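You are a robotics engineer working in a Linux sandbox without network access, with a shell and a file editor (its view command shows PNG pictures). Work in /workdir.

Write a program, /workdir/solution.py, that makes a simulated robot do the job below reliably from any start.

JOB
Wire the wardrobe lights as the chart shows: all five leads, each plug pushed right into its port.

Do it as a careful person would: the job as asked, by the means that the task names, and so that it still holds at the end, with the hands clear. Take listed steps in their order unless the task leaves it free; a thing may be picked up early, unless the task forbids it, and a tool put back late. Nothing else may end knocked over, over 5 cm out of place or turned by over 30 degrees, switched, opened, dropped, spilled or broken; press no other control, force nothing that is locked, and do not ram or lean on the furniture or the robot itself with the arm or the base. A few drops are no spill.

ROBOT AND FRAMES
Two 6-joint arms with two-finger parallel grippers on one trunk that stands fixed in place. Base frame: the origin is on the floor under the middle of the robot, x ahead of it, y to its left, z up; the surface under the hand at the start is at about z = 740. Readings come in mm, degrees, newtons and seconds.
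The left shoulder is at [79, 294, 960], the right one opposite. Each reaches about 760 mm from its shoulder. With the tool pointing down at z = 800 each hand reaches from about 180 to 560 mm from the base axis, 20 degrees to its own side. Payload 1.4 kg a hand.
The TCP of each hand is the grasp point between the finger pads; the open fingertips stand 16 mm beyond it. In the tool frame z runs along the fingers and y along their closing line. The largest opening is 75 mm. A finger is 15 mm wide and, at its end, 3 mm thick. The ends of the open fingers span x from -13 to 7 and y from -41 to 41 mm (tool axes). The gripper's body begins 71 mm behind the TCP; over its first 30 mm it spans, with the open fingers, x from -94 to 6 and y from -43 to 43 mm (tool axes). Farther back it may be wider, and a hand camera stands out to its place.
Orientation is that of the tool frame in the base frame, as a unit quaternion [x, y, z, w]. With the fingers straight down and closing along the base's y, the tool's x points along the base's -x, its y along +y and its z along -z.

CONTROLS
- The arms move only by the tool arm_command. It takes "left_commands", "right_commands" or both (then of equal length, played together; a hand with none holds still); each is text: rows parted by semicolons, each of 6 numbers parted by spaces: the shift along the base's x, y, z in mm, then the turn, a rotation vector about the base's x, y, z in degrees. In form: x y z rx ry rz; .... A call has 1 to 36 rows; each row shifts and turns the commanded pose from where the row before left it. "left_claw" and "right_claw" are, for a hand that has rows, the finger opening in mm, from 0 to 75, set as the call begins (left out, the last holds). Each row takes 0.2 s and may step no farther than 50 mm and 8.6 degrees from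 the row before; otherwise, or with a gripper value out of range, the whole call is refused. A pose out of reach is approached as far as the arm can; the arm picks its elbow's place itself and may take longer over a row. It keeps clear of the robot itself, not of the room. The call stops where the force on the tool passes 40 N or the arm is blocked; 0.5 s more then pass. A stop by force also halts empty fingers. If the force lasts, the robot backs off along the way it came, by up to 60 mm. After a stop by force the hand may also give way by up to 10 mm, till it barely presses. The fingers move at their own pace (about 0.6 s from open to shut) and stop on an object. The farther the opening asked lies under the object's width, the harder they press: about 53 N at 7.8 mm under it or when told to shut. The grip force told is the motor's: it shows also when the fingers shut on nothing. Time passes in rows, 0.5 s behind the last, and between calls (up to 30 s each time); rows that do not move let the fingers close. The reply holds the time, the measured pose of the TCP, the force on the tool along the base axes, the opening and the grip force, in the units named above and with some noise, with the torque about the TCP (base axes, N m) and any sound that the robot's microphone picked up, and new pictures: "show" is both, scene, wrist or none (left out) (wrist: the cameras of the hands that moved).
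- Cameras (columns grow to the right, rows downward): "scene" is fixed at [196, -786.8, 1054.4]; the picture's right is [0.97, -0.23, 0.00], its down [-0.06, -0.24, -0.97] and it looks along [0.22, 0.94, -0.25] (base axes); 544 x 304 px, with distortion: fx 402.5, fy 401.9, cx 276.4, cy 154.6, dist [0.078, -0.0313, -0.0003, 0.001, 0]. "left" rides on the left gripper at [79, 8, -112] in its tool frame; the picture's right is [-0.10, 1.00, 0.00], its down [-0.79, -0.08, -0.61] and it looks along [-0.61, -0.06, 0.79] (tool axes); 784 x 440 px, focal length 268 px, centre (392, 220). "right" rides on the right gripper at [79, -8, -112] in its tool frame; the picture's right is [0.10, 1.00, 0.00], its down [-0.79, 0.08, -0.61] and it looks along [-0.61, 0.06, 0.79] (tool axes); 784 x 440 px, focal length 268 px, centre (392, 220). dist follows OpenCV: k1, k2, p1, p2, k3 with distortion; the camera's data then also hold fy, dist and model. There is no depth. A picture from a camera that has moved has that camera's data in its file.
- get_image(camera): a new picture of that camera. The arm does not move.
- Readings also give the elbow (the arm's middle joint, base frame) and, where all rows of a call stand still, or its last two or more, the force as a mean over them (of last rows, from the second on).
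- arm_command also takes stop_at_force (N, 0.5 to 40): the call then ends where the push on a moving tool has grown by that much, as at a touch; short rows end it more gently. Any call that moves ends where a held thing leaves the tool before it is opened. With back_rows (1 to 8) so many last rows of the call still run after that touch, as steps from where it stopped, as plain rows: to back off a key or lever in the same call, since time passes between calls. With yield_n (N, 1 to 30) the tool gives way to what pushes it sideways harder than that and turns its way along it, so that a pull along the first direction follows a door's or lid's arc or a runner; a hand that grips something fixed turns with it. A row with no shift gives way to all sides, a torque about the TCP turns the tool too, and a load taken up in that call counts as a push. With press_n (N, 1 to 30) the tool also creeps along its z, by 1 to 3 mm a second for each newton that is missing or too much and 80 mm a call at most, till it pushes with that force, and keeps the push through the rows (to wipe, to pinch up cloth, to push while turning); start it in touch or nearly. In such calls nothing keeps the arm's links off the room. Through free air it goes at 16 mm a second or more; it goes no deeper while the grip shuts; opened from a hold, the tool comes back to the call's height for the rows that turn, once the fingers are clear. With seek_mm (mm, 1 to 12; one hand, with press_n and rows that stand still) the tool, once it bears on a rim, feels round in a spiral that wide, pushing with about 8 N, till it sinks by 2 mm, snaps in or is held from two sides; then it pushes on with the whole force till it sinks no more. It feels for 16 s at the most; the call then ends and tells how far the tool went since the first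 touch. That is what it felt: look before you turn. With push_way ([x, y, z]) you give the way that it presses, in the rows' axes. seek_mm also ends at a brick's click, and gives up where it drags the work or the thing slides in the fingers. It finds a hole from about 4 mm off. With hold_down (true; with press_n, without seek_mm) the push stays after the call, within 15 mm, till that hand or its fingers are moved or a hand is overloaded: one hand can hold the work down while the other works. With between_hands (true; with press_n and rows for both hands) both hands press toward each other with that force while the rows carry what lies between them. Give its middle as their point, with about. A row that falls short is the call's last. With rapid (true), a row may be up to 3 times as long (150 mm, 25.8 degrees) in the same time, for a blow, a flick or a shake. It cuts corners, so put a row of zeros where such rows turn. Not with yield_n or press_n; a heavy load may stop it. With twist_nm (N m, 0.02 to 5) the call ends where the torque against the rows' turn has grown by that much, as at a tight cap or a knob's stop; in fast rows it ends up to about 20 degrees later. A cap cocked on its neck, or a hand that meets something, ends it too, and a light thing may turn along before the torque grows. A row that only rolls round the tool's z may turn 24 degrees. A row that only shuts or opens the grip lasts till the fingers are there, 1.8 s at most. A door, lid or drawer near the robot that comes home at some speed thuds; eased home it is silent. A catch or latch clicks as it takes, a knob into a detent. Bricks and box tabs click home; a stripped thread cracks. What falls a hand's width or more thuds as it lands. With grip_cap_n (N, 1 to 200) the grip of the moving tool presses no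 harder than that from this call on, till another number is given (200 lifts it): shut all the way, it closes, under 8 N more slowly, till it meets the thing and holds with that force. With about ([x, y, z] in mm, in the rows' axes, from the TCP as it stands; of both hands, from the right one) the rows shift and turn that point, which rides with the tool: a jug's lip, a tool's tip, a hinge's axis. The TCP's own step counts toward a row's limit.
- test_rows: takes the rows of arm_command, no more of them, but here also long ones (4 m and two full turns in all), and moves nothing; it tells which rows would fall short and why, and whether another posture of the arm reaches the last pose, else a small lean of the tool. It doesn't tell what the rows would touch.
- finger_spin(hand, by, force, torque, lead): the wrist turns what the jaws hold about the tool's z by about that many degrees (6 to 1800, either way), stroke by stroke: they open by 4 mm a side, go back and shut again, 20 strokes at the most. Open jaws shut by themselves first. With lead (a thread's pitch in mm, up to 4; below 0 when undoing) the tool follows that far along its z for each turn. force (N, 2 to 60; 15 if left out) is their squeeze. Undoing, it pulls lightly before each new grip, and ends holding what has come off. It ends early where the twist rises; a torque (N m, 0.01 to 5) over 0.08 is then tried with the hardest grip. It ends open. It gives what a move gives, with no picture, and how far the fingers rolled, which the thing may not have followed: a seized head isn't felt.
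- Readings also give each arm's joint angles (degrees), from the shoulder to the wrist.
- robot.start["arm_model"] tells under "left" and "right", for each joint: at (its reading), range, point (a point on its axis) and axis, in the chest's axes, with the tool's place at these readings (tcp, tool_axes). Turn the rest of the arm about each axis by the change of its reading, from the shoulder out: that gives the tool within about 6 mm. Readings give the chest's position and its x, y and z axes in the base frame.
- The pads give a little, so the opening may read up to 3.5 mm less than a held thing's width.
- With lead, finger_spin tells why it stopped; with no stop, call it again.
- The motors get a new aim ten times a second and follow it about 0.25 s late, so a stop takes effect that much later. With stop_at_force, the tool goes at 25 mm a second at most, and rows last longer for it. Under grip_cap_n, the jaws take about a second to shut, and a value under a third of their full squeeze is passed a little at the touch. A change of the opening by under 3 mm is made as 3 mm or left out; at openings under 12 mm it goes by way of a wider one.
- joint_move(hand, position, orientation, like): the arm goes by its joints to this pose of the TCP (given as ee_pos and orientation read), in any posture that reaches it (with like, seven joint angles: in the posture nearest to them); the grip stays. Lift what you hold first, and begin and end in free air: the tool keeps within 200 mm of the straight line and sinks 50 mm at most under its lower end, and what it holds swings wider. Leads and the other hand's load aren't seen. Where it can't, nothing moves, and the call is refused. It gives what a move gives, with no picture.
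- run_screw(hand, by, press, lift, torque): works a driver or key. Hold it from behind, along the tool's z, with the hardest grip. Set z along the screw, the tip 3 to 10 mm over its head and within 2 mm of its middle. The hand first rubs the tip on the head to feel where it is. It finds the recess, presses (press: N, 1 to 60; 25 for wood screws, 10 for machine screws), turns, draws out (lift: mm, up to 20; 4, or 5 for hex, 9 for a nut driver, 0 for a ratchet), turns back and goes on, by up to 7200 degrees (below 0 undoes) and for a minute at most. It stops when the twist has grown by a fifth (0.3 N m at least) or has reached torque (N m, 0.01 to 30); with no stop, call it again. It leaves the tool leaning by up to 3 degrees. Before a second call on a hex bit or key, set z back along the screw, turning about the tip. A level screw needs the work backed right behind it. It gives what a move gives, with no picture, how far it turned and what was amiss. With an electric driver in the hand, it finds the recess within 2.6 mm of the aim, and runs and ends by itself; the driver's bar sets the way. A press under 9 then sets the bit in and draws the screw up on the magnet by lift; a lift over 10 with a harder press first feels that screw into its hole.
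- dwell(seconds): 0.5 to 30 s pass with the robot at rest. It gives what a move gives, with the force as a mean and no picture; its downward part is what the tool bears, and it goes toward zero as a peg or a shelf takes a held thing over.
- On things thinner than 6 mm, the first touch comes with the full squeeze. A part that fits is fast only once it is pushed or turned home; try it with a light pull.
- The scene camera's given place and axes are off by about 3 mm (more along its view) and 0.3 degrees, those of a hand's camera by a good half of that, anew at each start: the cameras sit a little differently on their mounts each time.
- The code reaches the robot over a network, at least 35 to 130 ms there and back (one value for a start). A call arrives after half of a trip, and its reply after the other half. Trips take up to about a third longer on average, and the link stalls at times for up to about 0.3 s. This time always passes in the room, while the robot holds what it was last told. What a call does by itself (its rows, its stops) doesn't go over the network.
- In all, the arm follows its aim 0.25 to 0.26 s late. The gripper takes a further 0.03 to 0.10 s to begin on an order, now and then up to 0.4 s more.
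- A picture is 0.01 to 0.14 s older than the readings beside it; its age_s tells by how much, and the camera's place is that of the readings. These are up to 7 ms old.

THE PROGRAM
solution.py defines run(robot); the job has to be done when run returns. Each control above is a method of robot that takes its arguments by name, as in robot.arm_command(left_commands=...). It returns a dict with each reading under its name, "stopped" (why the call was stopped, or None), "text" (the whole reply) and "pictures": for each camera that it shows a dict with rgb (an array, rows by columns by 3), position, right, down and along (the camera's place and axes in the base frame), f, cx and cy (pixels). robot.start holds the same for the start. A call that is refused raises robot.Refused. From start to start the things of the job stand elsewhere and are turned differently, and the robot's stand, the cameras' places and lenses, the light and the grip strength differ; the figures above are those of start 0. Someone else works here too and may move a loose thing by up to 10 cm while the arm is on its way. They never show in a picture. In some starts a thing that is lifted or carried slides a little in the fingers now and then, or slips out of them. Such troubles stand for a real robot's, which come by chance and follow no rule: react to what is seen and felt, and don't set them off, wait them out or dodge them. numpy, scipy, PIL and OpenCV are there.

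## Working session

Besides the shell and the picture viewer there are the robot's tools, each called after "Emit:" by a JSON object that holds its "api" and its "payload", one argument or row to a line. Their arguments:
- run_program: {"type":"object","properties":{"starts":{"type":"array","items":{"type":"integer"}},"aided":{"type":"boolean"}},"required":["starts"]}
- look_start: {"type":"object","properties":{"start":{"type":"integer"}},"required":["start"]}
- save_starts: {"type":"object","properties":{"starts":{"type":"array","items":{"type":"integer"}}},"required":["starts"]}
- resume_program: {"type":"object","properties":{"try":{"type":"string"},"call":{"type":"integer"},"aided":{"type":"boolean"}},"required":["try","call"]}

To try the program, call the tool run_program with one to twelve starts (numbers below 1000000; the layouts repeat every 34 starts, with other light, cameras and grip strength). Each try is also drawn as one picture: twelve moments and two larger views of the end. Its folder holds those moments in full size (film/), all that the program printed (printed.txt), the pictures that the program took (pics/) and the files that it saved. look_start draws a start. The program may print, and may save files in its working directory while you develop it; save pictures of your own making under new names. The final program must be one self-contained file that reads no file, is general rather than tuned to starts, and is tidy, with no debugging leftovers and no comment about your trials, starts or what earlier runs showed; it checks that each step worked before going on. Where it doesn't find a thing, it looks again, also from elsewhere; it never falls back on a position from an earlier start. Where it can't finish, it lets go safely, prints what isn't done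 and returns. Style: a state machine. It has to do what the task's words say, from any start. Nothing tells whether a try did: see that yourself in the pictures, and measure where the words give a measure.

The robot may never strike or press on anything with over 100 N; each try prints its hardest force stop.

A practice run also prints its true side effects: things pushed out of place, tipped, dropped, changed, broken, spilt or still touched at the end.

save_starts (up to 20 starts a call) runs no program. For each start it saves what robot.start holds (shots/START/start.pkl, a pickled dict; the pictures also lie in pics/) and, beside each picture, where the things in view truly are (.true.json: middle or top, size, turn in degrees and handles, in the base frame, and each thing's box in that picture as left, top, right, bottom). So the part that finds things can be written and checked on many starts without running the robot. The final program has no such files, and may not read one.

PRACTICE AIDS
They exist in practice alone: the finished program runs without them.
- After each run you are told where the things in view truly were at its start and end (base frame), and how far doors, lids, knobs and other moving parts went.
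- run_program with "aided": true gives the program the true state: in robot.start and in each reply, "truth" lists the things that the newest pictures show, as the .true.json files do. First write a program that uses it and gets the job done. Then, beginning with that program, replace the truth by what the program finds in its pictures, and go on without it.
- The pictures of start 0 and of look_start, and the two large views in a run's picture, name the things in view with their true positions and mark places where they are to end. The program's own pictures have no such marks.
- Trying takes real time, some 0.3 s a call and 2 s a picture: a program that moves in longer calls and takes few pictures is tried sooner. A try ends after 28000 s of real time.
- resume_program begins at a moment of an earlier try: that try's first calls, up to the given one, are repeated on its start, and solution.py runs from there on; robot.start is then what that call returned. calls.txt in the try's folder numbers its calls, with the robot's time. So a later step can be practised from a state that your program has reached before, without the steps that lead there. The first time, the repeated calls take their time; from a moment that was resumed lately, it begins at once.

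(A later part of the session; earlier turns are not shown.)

```bash
cd /workdir; ls; wc -l src/*; cat mk.sh; cat build.sh; cat src/40_job.py
```

```text
V.pkl
V1.pkl
ba0.py
ba1.py
ba2.py
build.sh
chart.py
dev.py
err.pkl
inst.pkl
lg.py
lib.py
m1.pkl
mk.sh
mont.py
pics
plot.py
pv.py
rep.py
runs
shots
show.py
sm.py
solution.py
src
start0
startposes.pkl
summ.py
t1.py
t10.py
t11.py
t12.py
t13.py
t14.py
t15.py
t2.py
t3.py
t4.py
t5.py
t6.py
t7.py
t8.py
t9.py
util.py
v
zoom.py
   62 src/10_geom.py
  271 src/20_vision.py
   63 src/25_plug.py
  101 src/27_find.py
   44 src/30_chain.py
  194 src/32_arm.py
  365 src/40_job.py
   76 src/x_base.py
   81 src/x_exp1.py
   74 src/x_exp2.py
   73 src/x_exp3.py
   30 src/x_exp4.py
   13 src/x_exp5.py
   35 src/x_log.py
 1482 total
cd /workdir
P="src/10_geom.py src/20_vision.py src/25_plug.py src/27_find.py src/30_chain.py src/32_arm.py src/40_job.py"
echo "def note(*a,**k): pass" > /tmp/n.py
./build.sh lib.py $P /tmp/n.py
echo "$1" > /tmp/o.py
./build.sh solution.py $P /tmp/o.py src/x_log.py
#!/bin/bash
# joins the parts: build.sh out part...
out=$1; shift
python3 - "$out" "$@" <<'P'
import sys
open(sys.argv[1],'w').write('\n\n\n'.join(open(f).read().strip('\n') for f in sys.argv[2:])+'\n')
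P
# ----------------------------------------------------------------------------------------------
# The job
# ----------------------------------------------------------------------------------------------
CHART = [("red", "DRIVER OUT", "SWITCH IN"), ("black", "SWITCH OUT", "SPLITTER IN")]
CHART += [("white", f"SPLITTER {number}", f"LIGHT {number}") for number in (1, 2, 3)]
COLOUR = {port: colour for colour, *ports in CHART for port in ports}
# In this order the plugs clear the way to the ports for one another.
ORDER = ["SPLITTER 1", "SPLITTER IN", "SWITCH OUT", "DRIVER OUT", "SWITCH IN",
         "LIGHT 1", "SPLITTER 2", "LIGHT 3", "SPLITTER 3", "LIGHT 2"]
HOME_X = FACE_X + BARREL                # of the tip of a plug that is right in
TAKE_AT = np.array([-6.0, 0, 0])        # where the grip takes a plug, in the plug's frame
LOOK_FROM = {"left": 205.0, "right": -110.0}
LOOK_AGAIN = [(0, 0, 305), (60, -30, 340), (-50, 40, 290), (120, -60, 350)]    # aside, ahead, height
HOLD_DOWN = np.array([-7.0, 0, -16])    # N, on the panel by the idle hand
ATTEMPTS = 6


def at_port(port, tip_x, sideways=0.0, up=0.0):
    """The frame of a plug that is in line with a port."""
    return frame(origin=(tip_x - TIP[0], PORT_Y[port] + sideways, PORT_Z + up))


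def taking(plug, tilt):
    return hand_at(apply(plug, TAKE_AT), tilt, heading_of(plug))


def looking(arm, y, back=0.0, height=305.0):
    """A pose from which the arm's camera sees the panel from its front edge to the ports."""
    for tilt in (6, 12, 0, 18, 25):
        pose = hand_at((0, 0, 0), tilt)
        eye = np.array([back - 150 - height * np.tan(np.radians(tilt - 2)), y, height])
        pose = moved(pose, *(eye - apply(pose, CAMERA)))
        if arm.reaches(pose):
            return pose
    return hand_at(apply(inverse(arm.rig.panel), (300, 180 * arm.side, 940)), 10)


def loose_plugs(plans, colour, seated):
    """Each loose plug of a colour once, as (merit, frame), the best first."""
    found = []
    for plan in plans:
        taken = plan.under(np.array([at_port(port, HOME_X)[:3, 3] for port in seated]).reshape(-1, 3))
        found += [(merit, plug) for merit, plug in find_plugs(plan, colour)
                  if np.all(np.linalg.norm(taken - plug[:2, 3], axis=1) > 16)]
    single = []
    for merit, plug in sorted(found, key=lambda entry: -entry[0]):
        if all(np.linalg.norm(plug[:2, 3] - other[:2, 3]) > 11 for _, other in single):
            single.append((merit, plug))
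    return single


def match_plugs(plans, colour, known, seated):
    """Tells which loose plug of a colour is meant for which open port.

    The two ends of a lead have to be joined by its cord, and a plug lies about where it was known.
    """
    leads = [ports for kind, *ports in CHART if kind == colour and not seated >= set(ports)]
    wanted = [port for ports in leads for port in ports if port not in seated]
    fixed = [port for ports in leads for port in ports if port in seated]
    found = loose_plugs(plans, colour, seated)[:len(wanted) + 2] if wanted else []
    if not found:
        return {}
    plugs = [plug for _, plug in found] + [at_port(port, HOME_X) for port in fixed]
    cords = np.full((len(plugs) + 1,) * 2, LOST / 2)         # the last stands for a plug not found
    if len(leads) > 1:
        traced = np.min([[follow_cord(plan, plugs, i) for i in range(len(plugs))] for plan in plans], 0)
        cords[:-1, :-1] = (traced + traced.T) / 2
    options = [*range(len(found))] + [-1] * max(2, len(wanted) - len(found))
    choices = np.array(list(itertools.permutations(options, len(wanted))))
    chosen = dict(zip(wanted, choices.T)) | {port: len(found) + i for i, port in enumerate(fixed)}
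    cost = np.zeros(len(choices)) + sum(cords[chosen[first], chosen[second]] for first, second in leads)
    for port in wanted:
        each = [12 * (0.75 - merit) + ((plug[1, 3] - PORT_Y[port]) / 200) ** 2 for merit, plug in found]
        if port in known:
            each += np.minimum([np.linalg.norm(plug[:2, 3] - known[port][:2, 3]) / 10 for _, plug in found], 4)
        cost += np.r_[each, 8.5][chosen[port]]
    note("match", colour=colour, found=found, cords=cords, best=choices[cost.argmin()], wanted=wanted, fixed=fixed)
    return {port: plugs[index] for port, index in zip(wanted, choices[cost.argmin()]) if index >= 0}


class Job:
    """A state machine: each state is a method that returns the next one."""

    def __init__(self, robot):
        self.rig = Rig(robot)
        self.known = {}                 # for each open port, where its plug was last seen
        self.in_sight = {}              # those of them that the last survey showed
        self.seated = set()
        self.attempts = dict.fromkeys(ORDER, 0)
        self.blind_looks = 0
        self.plans = []
        self.port = self.arm = self.tilt = None
        self.held = None                # the plug's frame in the tool's
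        self.braced = False
        self.tries = 0

    def run(self):
        state = self.find_panel
        while state:
            note("state", name=state.__name__, port=self.port)
            state = state()

    # ---- looking ----
    def find_panel(self):
        arms = [arm for arm in self.rig.arms if arm.locate()]
        if arms:
            self.rig.place_panel(arms)
        return self.survey

    def survey(self):
        aside, back, height = LOOK_AGAIN[self.blind_looks % len(LOOK_AGAIN)]
        second = self.arm or self.rig.left
        first = self.rig.other(second)
        for arm in first, second:
            pose = looking(arm, LOOK_FROM[arm.hand] + arm.side * aside, back, height)
            arm.move(pose, claw=0, look=arm is second)
        first.play([], look=True)
        arms = [arm for arm in self.rig.arms if arm.locate()]
        self.in_sight = {}
        if arms:
            self.rig.place_panel(arms)
            self.plans = [Plan(arm.view) for arm in arms]
            for colour in KIND:
                self.in_sight |= match_plugs(self.plans, colour, self.known, self.seated)
            self.known |= self.in_sight
        return self.choose

    def choose(self):
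        ports = [port for port in ORDER if port not in self.seated and self.attempts[port] < ATTEMPTS]
        for port in sorted((port for port in ports if port in self.in_sight), key=self.drawback):
            way = self.way_for(port)
            if way:
                self.port, (self.arm, self.tilt) = port, way
                self.attempts[port] += 1
                self.blind_looks = 0
                return self.approach
        self.blind_looks += 1
        return self.survey if ports and self.blind_looks < 8 else self.finish

    def drawback(self, port):
        """Rises for a port that has given trouble, or in front of which another plug lies."""
        others = [apply(plug, [TAIL, TIP]) for other, plug in self.in_sight.items() if other != port]
        blocked = any(abs(y - PORT_Y[port]) < 22 and x > 20 for ends in others for x, y, _ in ends)
        return self.attempts[port] // 2 + blocked

    def way_for(self, port):
        """The arm and the tilt with which a port's plug can be taken and put in, if there are any."""
        plug = self.known[port]
        middle = apply(self.rig.panel, (60, (plug[1, 3] + 2 * PORT_Y[port]) / 3, 0))
        for arm in self.rig.arms[::1 if middle[1] > 0 else -1]:
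            for tilt in (20, 15, 10, 25, 30, 5):
                poses = [taking(plug, tilt), taking(at_port(port, HOME_X), tilt)]
                if all(arm.reaches(moved(pose, z=up)) for pose in poses for up in (0, 45)):
                    return arm, tilt
        return None

    # ---- taking a plug ----
    def spot_plug(self, reaches):
        """Fits the plug to the working hand's picture. Tells whether it is where it was known."""
        view = self.arm.view
        if not self.arm.locate():
            return False
        guess = inverse(view.pose) @ self.known[self.port]
        fitted, share = fit_plug(view, COLOUR[self.port], guess, ON_PANEL, reaches=reaches)
        note("spot", plug=view.pose @ fitted, share=share, before=self.known[self.port])
        if share > 0.45:
            self.known[self.port] = view.pose @ fitted
        return share > 0.45

    def approach(self):
        arm, idle = self.arm, self.rig.other(self.arm)
        plug = self.known[self.port]
        nearest = max(idle.side * plug[1, 3], idle.side * PORT_Y[self.port])
        if idle.side * idle.pose[1, 3] < nearest + 230:
            idle.move(looking(idle, idle.side * min(nearest + 230, 345)))
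        arm.move(moved(taking(plug, self.tilt), z=50), claw=24, look=True)
        return self.grasp if self.spot_plug((8, 6, 4, 3, 2, 1.5)) else self.withdraw

    def grasp(self):
        arm = self.arm
        for _ in range(3):
            steady = arm.settle(moved(taking(self.known[self.port], self.tilt), z=13), look=True)
            if not self.spot_plug((4, 3, 2, 1.5)):
                return self.withdraw
            if steady:
                break
        plug = self.known[self.port]
        arm.settle(moved(taking(plug, self.tilt), z=-1.5), free=False)
        arm.play([], claw=0, look=True)
        if not (self.holding() and arm.locate()):
            return self.let_go
        # The fingers have turned the plug into their line, and pushed it into their middle.
        across = unit(arm.pose[:3, 1] * (1, 1, 0))
        middle = plug[:3, 3] + across * (across @ (apply(arm.pose, GRIP) - plug[:3, 3]))
        axes = np.c_[np.cross(across, (0, 0, 1)), across, (0, 0, 1)]
        guesses = [inverse(arm.view.pose) @ frame(axes, middle + aside * across) for aside in (-2, 0, 2)]
        fitted, share = max((fit_plug(arm.view, COLOUR[self.port], guess, JUST_TAKEN, True) for guess in guesses),
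                            key=lambda fit: fit[1])
        self.held = arm.view.mount @ fitted
        note("grasped", held=self.held, share=share, plug=arm.view.pose @ fitted)
        return self.carry if share > 0.35 and self.well_held() else self.let_go

    def holding(self):
        return 7.5 < self.arm.opening < 12.0

    def well_held(self):
        along, _, above = apply(inverse(self.held), GRIP)
        return -13 < along < -1 and above < 3.5

    # ---- bringing it to its port ----
    def placing(self, plug):
        """The tool's pose that brings the held plug to this frame."""
        return plug @ inverse(self.held)

    def tip(self):
        """Where the held plug's tip is: its x, and how far it is left of and above the port."""
        return apply(self.arm.pose @ self.held, TIP) - (0, PORT_Y[self.port], PORT_Z)

    def watch_plug(self):
        """Finds the hand, and the plug in it, in the last picture. Tells whether both were found."""
        view = self.arm.view
        if not (self.holding() and self.arm.locate()):
            return False
        guess = inverse(view.mount) @ self.held
        fitted, share = fit_plug(view, COLOUR[self.port], guess, IN_FINGERS, True)
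        note("watch", held=self.held, fitted=view.mount @ fitted, share=share, tip=self.tip(),
             tip2=apply(view.pose @ fitted, TIP) - (0, PORT_Y[self.port], PORT_Z), plug=self.arm.pose @ self.held)
        return True

    def carry(self):
        arm = self.arm
        lifted = moved(arm.pose, z=32)
        arm.move(lifted, self.placing(at_port(self.port, 55, up=20)), self.placing(at_port(self.port, 70, up=12)),
                 stride=20, look=True)
        return self.brace if self.watch_plug() else self.let_go

    def bracing(self, plans, near=None):
        """A pose for the idle hand on a bare part of the panel, as near in line with the port as may be."""
        holder = self.rig.other(self.arm)
        spots = grid(range(-140, 61, 10), range(-380, 381, 10))
        aside = holder.side * (spots[:, 1] - PORT_Y[self.port])
        cost = aside + 0.1 * np.abs(spots[:, 0]) + 1000 * (aside < 60)
        for plan in plans:
            clutter = cv2.dilate(np.max(list(plan.narrow.values()), 0), disc(31))
            cost += 300 * (plan.at(clutter, spots) > 0.25)
        if near is not None:
            cost += np.linalg.norm(spots - near[:2, 3], axis=1)
        working = [self.placing(at_port(self.port, x)) for x in (70, HOME_X + 5)]
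        shoulder = apply(inverse(self.rig.panel), holder.chain.points[0])
        for x, y in spots[np.argsort(cost)[:500]]:
            heading = np.clip(np.degrees(np.arctan2(y - shoulder[1], x - shoulder[0])), -60, 60)
            for tilt in (15, 0, 30):
                pose = hand_at((x, y, 5), tilt, heading)
                poses = pose, moved(pose, z=50)
                if (all(gap_between(one, other) > 45 for one in poses for other in working)
                        and all(map(holder.reaches, poses))
                        and clear_of_trunk(holder.chain.forward(holder.pushing(pose, 1.3 * HOLD_DOWN))[0])):
                    return pose
        return None

    def brace(self):
        """The idle hand presses the panel down, as it would else slide away under the push."""
        holder = self.rig.other(self.arm)
        pose = self.bracing(self.plans)
        note("brace", pose=pose)
        if pose is not None:
            holder.move(moved(pose, z=50), claw=0, look=True)
            if holder.locate():
                pose = self.bracing([Plan(holder.view)], pose)
                note("brace", pose=pose)
        if pose is not None:
            holder.move(moved(pose, z=50), moved(pose, z=12), stride=20)
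            holder.play([holder.reading_for(moved(pose, z=-13))], stride=3.5)
            self.braced = True
            self.hold_down(1.0)
        self.tries = 0
        return self.enter

    def hold_down(self, firmness):
        holder = self.rig.other(self.arm)
        if self.braced:
            holder.drive(*holder.ramp(holder.pushing(holder.pose, firmness * HOLD_DOWN), 5))

    def unbrace(self):
        holder = self.rig.other(self.arm)
        if self.braced:
            holder.move(holder.pose, moved(holder.pose, x=10, z=70), stride=30)
            self.braced = False

    def enter(self):
        arm = self.arm
        offset = [(0, 0), (0, 2), (0, -2), (2, 0), (-2, 0)][self.tries]
        for _ in range(3):
            steady = arm.settle(self.placing(at_port(self.port, 84, *offset)), look=True)
            if not self.watch_plug():
                return self.let_go
            if steady:
                break
        unloaded = arm.error
        at_face = self.placing(at_port(self.port, FACE_X + 2, *offset))
        touch, light = arm.angles_for(at_face), arm.pushing(at_face, (4, 0, 0))
        inside = arm.pushing(self.placing(at_port(self.port, FACE_X + 5)), (11, 0, 0))
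        self.rig.sounds = ""
        arm.drive(*arm.ramp(touch, 2), *(touch + SHAKE[:16]), *np.linspace(touch, light, 3)[1:],
                  *(light + SHAKE[4:12]), *np.linspace(light, inside, 5)[1:], look=True)
        if not self.watch_plug():
            return self.let_go
        if self.tip()[0] > FACE_X + 2.5:
            return self.push
        arm.error = unloaded
        self.tries += 1
        return self.enter if self.tries < 5 else self.set_down

    def push(self):
        arm = self.arm
        for firmness, force in ((None, 20), (1.2, 22), (1.3, 25)):
            if firmness:
                self.hold_down(firmness)
            home = self.placing(at_port(self.port, HOME_X))
            hard, easy = arm.pushing(home, (force, 0, 0)), arm.pushing(home, (3, 0, 0))
            arm.drive(*arm.ramp(hard, 7), hard, *np.linspace(hard, easy, 6)[1:], look=True)
            if not self.watch_plug():
                return self.let_go
            if "snap" in self.rig.sounds:
                break
        return self.release

    def release(self):
        arm = self.arm
        arm.drive(arm.angles)
        arm.play([], claw=24)
        arm.move(moved(arm.pose, -4, 0, 35), stride=12, look=True)
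        arm.locate()
        guess = inverse(arm.view.pose) @ at_port(self.port, HOME_X)
        fitted, share = fit_plug(arm.view, COLOUR[self.port], guess, np.diag([3, 0.5, 0.3, 0, 0.02, 0.03]))
        note("released", tip=apply(arm.view.pose @ fitted, TIP) - (0, PORT_Y[self.port], PORT_Z), share=share, sounds=self.rig.sounds)
        if 'snap' in self.rig.sounds:
            self.seated.add(self.port)
        return self.withdraw

    def set_down(self):
        self.arm.move(self.placing(at_port(self.port, 60)), self.placing(lying(30, PORT_Y[self.port], 0)), stride=10)
        self.known[self.port] = self.arm.pose @ self.held
        return self.let_go

    def let_go(self):
        self.arm.play([], claw=24)
        return self.withdraw

    def withdraw(self):
        self.held = None
        height = apply(self.arm.pose, GRIP)[2]
        if height < 40:
            self.arm.move(moved(self.arm.pose, -5, 0, 60 - height), stride=20)
        self.unbrace()
        return self.survey

    def finish(self):
        missing = [port for port in ORDER if port not in self.seated]
        print("Not done: no plug is right in " + ", ".join(missing) if missing else "All five leads are plugged in.")
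        return None


def run(robot):
    Job(robot).run()
```

```bash
cd /workdir; cat src/10_geom.py src/30_chain.py src/32_arm.py; cat src/x_log.py
```

```text
import itertools

import cv2
import numpy as np
from scipy.spatial.transform import Rotation

# ----------------------------------------------------------------------------------------------
# The kit, in mm. Panel frame: x towards the port faces, y to the left, z up from the panel's top.
# ----------------------------------------------------------------------------------------------
FACE_X, PORT_Z, PORT_RADIUS = 90.0, 17.0, 2.8
PORT_Y = {"DRIVER OUT": 320.5, "SWITCH IN": 220.3, "SWITCH OUT": 180.2, "SPLITTER IN": 80.0,
          "SPLITTER 1": 40.0, "SPLITTER 2": 0.0, "SPLITTER 3": -40.0,
          "LIGHT 1": -140.0, "LIGHT 2": -235.0, "LIGHT 3": -330.0}
LIGHT_Y = [y for name, y in PORT_Y.items() if name.startswith("LIGHT")]
LENS_X, LENS_Z, LENS_RADIUS = 127.0, 22.5, 25.0
DARK, BLUE, BRIGHT, RED = range(4)      # how a thing stands out from what is around it
HOUSINGS = [((FACE_X, 290.5, 0), (149.7, 380.4, 30.5), DARK),
            ((FACE_X, 157.7, 0), (129.6, 242.7, 30.7), BLUE),
            ((FACE_X, -62.3, 0), (134.7, 102.5, 30.7), BLUE)]
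HOUSINGS += [((FACE_X, y - 12, 0), (108.0, y + 12, 29.3), DARK) for y in LIGHT_Y]
BEVEL = 1.5
PANEL_HALF = np.array([160.0, 400.0])
PANEL_TOP, PANEL_THICKNESS = 755.0, 15.0  # the top is in the base frame


def frame(rotation=np.eye(3), origin=(0, 0, 0)):
    result = np.eye(4)
    result[:3, :3], result[:3, 3] = rotation, origin
    return result


def turn(axis, degrees):
    return Rotation.from_euler(axis, degrees, degrees=True).as_matrix()


def nudge(step):
    """The frame for a shift (mm) and a rotation vector (rad)."""
    return frame(Rotation.from_rotvec(step[3:]).as_matrix(), step[:3])


def inverse(pose):
    return frame(pose[:3, :3].T, -pose[:3, :3].T @ pose[:3, 3])


def apply(pose, points):
    return np.asarray(points, float) @ pose[:3, :3].T + pose[:3, 3]


def unit(vectors):
    return vectors / (np.linalg.norm(vectors, axis=-1, keepdims=True) + 1e-12)


def difference(goal, pose):
    """Shift (mm) and rotation vector (degrees) that take pose to goal, in their common axes."""
    spin = Rotation.from_matrix(goal[:3, :3] @ pose[:3, :3].T).as_rotvec(degrees=True)
    return np.r_[goal[:3, 3] - pose[:3, 3], spin]


def shifted(pose, step):
    """The pose after a step as difference() gives it."""
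    spin = Rotation.from_rotvec(step[3:], degrees=True).as_matrix()
    return frame(spin @ pose[:3, :3], pose[:3, 3] + step[:3])
# ----------------------------------------------------------------------------------------------
# The arms
# ----------------------------------------------------------------------------------------------
def tool_reading(reply, hand):
    return frame(Rotation.from_quat(reply[hand + "_orientation"]).as_matrix(), reply[hand + "_ee_pos"])


class Chain:
    """Kinematics of one arm in the base frame; angles in degrees."""

    def __init__(self, start, hand):
        model = start["arm_model"][hand]
        self.moving = [i for i, (low, high) in enumerate(model["range"]) if high > low]
        self.home = np.array(model["at"])[self.moving]
        self.limits = np.array(model["range"])[self.moving]
        chest = frame(np.array(start["chest axes"]).T, start["chest position"])
        self.points = apply(chest, model["point"])[self.moving]
        self.axes = unit(np.array(model["axis"])[self.moving] @ chest[:3, :3].T)
        axes = Rotation.from_matrix(np.array(model["tool_axes"]).T).as_matrix()
        self.tool = chest @ frame(axes, model["tcp"])
        self.middle = np.array([0.0, 35, 100, 30, 90, 0])

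    def forward(self, angles):
        """The tool's pose, and how it shifts (mm) and turns (degrees) per degree of each joint."""
        carried, points, axes = np.eye(4), [], []
        for point, axis, change in zip(self.points, self.axes, angles - self.home):
            points.append(apply(carried, point))
            axes.append(carried[:3, :3] @ axis)
            spin = Rotation.from_rotvec(axis * change, degrees=True).as_matrix()
            carried = carried @ frame(spin, point - spin @ point)
        pose = carried @ self.tool
        return pose, np.r_[np.radians(np.cross(axes, pose[:3, 3] - points)).T, np.array(axes).T]

    def solve(self, goal, angles, nearest=False):
        """Joint angles near the given ones that reach goal; else the nearest to it, or None."""
        scale = np.array([1, 1, 1, 4, 4, 4])
        for _ in range(25):
            pose, jacobian = self.forward(angles)
            error, jacobian = scale * difference(goal, pose), scale[:, None] * jacobian
            if np.linalg.norm(error) < 0.02:
                return angles
            step = np.linalg.solve(jacobian.T @ jacobian + 0.02 * np.eye(6), jacobian.T @ error)
            angles = np.clip(angles + step * min(1, 15 / (np.abs(step).max() + 1e-9)), *self.limits.T)
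        return angles if nearest else None
STIFFNESS = np.array([1.35, 1.4, 1.35, 0.22, 0.22, 0.22])   # of the joints, N m per degree
STICKING = np.array([0.35, 0.9, 0.6, 0.5, 0.55, 0.42])      # degrees that friction holds them back
# A dying shake of all joints, which leaves them where they are told to be.
SHAKE = np.outer(1.8 * 0.933 ** np.arange(20) * np.cos(np.arange(20) * np.pi / 2), STICKING)
GRIP = np.array([2.0, 0, 11.0])         # where the fingers take a plug, in the tool frame
CAMERA = np.array([79.0, 0, -112.0])
# Balls around the hand and wrist in the tool frame: x, y, z, radius.
HAND_BALLS = np.array([(0, 0, -5, 22), (-12, 0, -45, 38), (-45, 0, -90, 68), (25, 0, -115, 35),
                       (79, 0, -115, 38), (-44, 0, -150, 50), (-65, 0, -185, 50), (-44, 0, -240, 50)])


def hand_at(point, tilt=0.0, heading=0.0):
    """The tool with its grip at point and its fingers down, but tilted forward along heading."""
    axes = turn("z", heading) @ turn("y", 180 - tilt)
    return frame(axes, np.asarray(point, float) - axes @ GRIP)


def moved(pose, x=0.0, y=0.0, z=0.0):
    return frame(origin=(x, y, z)) @ pose


def heading_of(pose):
    return np.degrees(np.arctan2(pose[1, 0], pose[0, 0]))


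def gap_between(first, second):
    """The room between two hands at these tool poses."""
    one, other = (apply(pose, HAND_BALLS[:, :3]) for pose in (first, second))
    distances = np.linalg.norm(one[:, None] - other, axis=2)
    return np.min(distances - HAND_BALLS[:, 3, None] - HAND_BALLS[:, 3])


def clear_of_trunk(reading):
    x, _, z = apply(reading, CAMERA)
    return (x > 198 or z > 885) and reading[0, 3] > 205


class Arm:
    """One arm. Its poses are those of the tool in the panel frame, unless they are readings."""

    def __init__(self, rig, hand):
        self.rig, self.hand = rig, hand
        self.side = 1 if hand == "left" else -1
        self.chain = Chain(rig.reply, hand)
        self.aim = self.reading         # where the commands so far would bring it without friction
        self.error = np.zeros(6)        # from the reading to the true pose, as last seen
        self.seen_at = None
        self.keep_picture()

    @property
    def reading(self):
        return tool_reading(self.rig.reply, self.hand)

    @property
    def angles(self):
        return np.array(self.rig.reply[self.hand + "_joint angles"])[self.chain.moving]

    @property
    def opening(self):
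        return self.rig.reply[self.hand + "_grip_width"]

    @property
    def pose(self):
        return inverse(self.rig.panel) @ shifted(self.reading, self.error)

    def reading_for(self, pose):
        return shifted(self.rig.panel @ pose, -self.error)

    def angles_for(self, pose):
        return self.chain.solve(self.reading_for(pose), self.angles, nearest=True)

    def reaches(self, pose):
        """Whether the arm takes a pose with some room to spare."""
        reading = self.reading_for(pose)
        angles = self.chain.solve(reading, self.chain.middle) if clear_of_trunk(reading) else None
        if angles is None or not 30 < angles[2] < 155:
            return False
        return np.abs(angles[:, None] - self.chain.limits).min() > 8

    def pushing(self, pose, force):
        """The joints' command with which the grip, at pose, pushes with force (panel axes)."""
        angles = self.angles_for(pose)
        reading, jacobian = self.chain.forward(angles)
        force = self.rig.panel[:3, :3] @ force
        moment = np.cross(reading[:3, :3] @ GRIP, force)
        return angles + (np.degrees(jacobian[:3].T @ force) + jacobian[3:].T @ moment) / 1000 / STIFFNESS

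    def send(self, rows, claw, look):
        """One call of arm_command. Tells whether all rows ran."""
        options = {self.hand + "_commands": ";".join(" ".join(f"{v:.3f}" for v in row) for row in rows)}
        if claw is not None:
            options[self.hand + "_claw"] = claw
        reply = self.rig.command(show="wrist" if look else "none", **options)
        return not reply["stopped"] and "out of reach" not in reply["text"]

    def play(self, readings, stride=45.0, claw=None, look=False):
        """Moves through these readings and rests. Tells whether nothing cut the move short."""
        rows = []
        for reading in readings:
            step = difference(reading, self.aim)
            count = int(max(np.linalg.norm(step[:3]) / stride, np.linalg.norm(step[3:]) / 8)) + 1
            rows += [step / count] * count
            self.aim = reading
        rows += [np.zeros(6)] * (2 if rows else 4)
        done = all(self.send(rows[i:i + 36], claw, look and i + 36 >= len(rows)) for i in range(0, len(rows), 36))
        if not done:
            self.aim = self.reading
            self.send(np.zeros((2, 6)), claw, look)
        if look:
            self.keep_picture()
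        return done

    def move(self, *poses, **options):
        """Moves through poses, the last of them in free air."""
        done = self.play([self.reading_for(pose) for pose in poses], **options)
        if np.linalg.norm(difference(self.aim, self.reading) * (1, 1, 1, 3, 3, 3)) > 15:
            self.aim = self.reading
        return done

    def drive(self, *postures, **options):
        return self.play([self.chain.forward(angles)[0] for angles in postures], **options)

    def ramp(self, angles, rows):
        """Postures that lead from the present command to these angles."""
        return np.linspace(self.chain.solve(self.aim, self.angles, nearest=True), angles, rows + 1)[1:]

    def settle(self, pose, free=True, **options):
        """Moves a short way to a pose and shakes the friction off. In free air it learns the sag."""
        angles = self.angles_for(pose)
        way = np.linalg.norm(self.reading_for(pose)[:3, 3] - self.aim[:3, 3])
        done = self.drive(*self.ramp(angles, 1 + int(way / 8)), *(angles + SHAKE), **options)
        lag = difference(self.reading, self.aim)
        if free:
            self.aim = shifted(self.aim, lag * (1 - 4 / (4 + lag[:3] @ lag[:3])))
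        return done and np.linalg.norm(lag[:3]) < 3

    def keep_picture(self):
        self.view = View(self.rig.reply["pictures"][self.hand], self.reading, self.opening)

    def locate(self):
        """Finds the hand's true pose from its last picture. Tells whether the panel was found."""
        view = self.view
        guess, share = self.pose @ view.mount, 0.0
        if self.seen_at is not None:
            near = np.linalg.norm(self.reading[:3, 3] - self.seen_at) < 70
            view.pose, share = locate_camera(view, guess, 3.0 if near else 6.0)
            if share < GOOD_FIT:
                view.pose, share = locate_camera(view, guess, 10.0)
        if share < GOOD_FIT:
            view.pose, share = search_panel(view)
        view.share = share
        if share < GOOD_FIT:
            view.pose = guess
            return False
        self.trust_view()
        return True

    def trust_view(self):
        reading = self.view.read @ inverse(self.view.mount)
        self.error = difference(self.rig.panel @ self.view.pose @ inverse(self.view.mount), reading)
        self.seen_at = reading[:3, 3]


class Rig:
    """The robot, its last reply, and the panel's frame in the base frame."""

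    def __init__(self, robot):
        self.robot, self.reply = robot, robot.start
        self.panel = frame(origin=(400, 0, PANEL_TOP))
        self.sounds = ""
        self.left, self.right = self.arms = Arm(self, "left"), Arm(self, "right")

    def command(self, **options):
        self.reply = self.robot.arm_command(**options)
        self.sounds += str(self.reply.get("heard", ""))
        if self.reply["stopped"]:
            for arm in self.arms:
                arm.aim = arm.reading
        return self.reply

    def other(self, arm):
        return self.right if arm is self.left else self.left

    def place_panel(self, arms):
        """Lays the panel where the located pictures of these arms show it."""
        marks = WRIST + 60 * np.r_[np.eye(3)[:2], -np.eye(3)[:2]]
        pairs = [[apply(camera @ inverse(arm.view.mount), marks)[:, :2] @ (1, 1j)
                  for camera in (arm.view.pose, arm.view.read)] for arm in arms]
        on_panel, in_base = np.concatenate(pairs, 1)
        yaw = np.angle(np.vdot(on_panel - on_panel.mean(), in_base - in_base.mean()))
        origin = in_base.mean() - np.exp(1j * yaw) * on_panel.mean()
        self.panel = frame(turn("z", np.degrees(yaw)), (origin.real, origin.imag, PANEL_TOP))
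        for arm in arms:
            arm.trust_view()
import pickle,time,traceback
LOG=[];CALLS=[0];JOB=[None]
def note(kind,**kw):
    LOG.append((kind,CALLS[0],kw))
class Logged:
    def __init__(s,robot): s.robot=robot;s.start=robot.start;s.Refused=robot.Refused;note('call',name='start',args={},reply=strip(robot.start))
    def __getattr__(s,name):
        f=getattr(s.robot,name)
        def call(**kw):
            r=f(**kw);CALLS[0]+=1
            note('call',name=name,args=kw,reply=strip(r),real=time.time());return r
        return call
def strip(r):
    r=dict(r);r['pictures']={k:{a:b for a,b in p.items() if a!='rgb'} for k,p in r.get('pictures',{}).items()};return r
_locate=Arm.locate
def locate(s):
    before=s.pose;t=time.process_time();ok=_locate(s)
    note('locate',hand=s.hand,ok=ok,share=s.view.share,before=before,pose=s.pose,camera=s.view.pose,panel=s.rig.panel,cpu=time.process_time()-t);return ok
Arm.locate=locate
_play=Arm.play
def play(s,*a,**k):
    ok=_play(s,*a,**k);note('play',hand=s.hand,ok=ok,aim=s.aim,reading=s.reading,pose=s.pose);return ok
Arm.play=play
class Enough(Exception): pass
LIMIT=globals().get('LIMIT',99)
_choose=Job.choose
def choose(s):
    if len(s.seated)>=LIMIT or CALLS[0]>globals().get('MAXCALLS',600): raise Enough
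    return _choose(s)
Job.choose=choose
def run(robot):
    try: Job(Logged(robot)).run()
    except Enough: pass
    except Exception: print(traceback.format_exc()[-700:])
    finally: pickle.dump(LOG,open('log.pkl','wb'))
```

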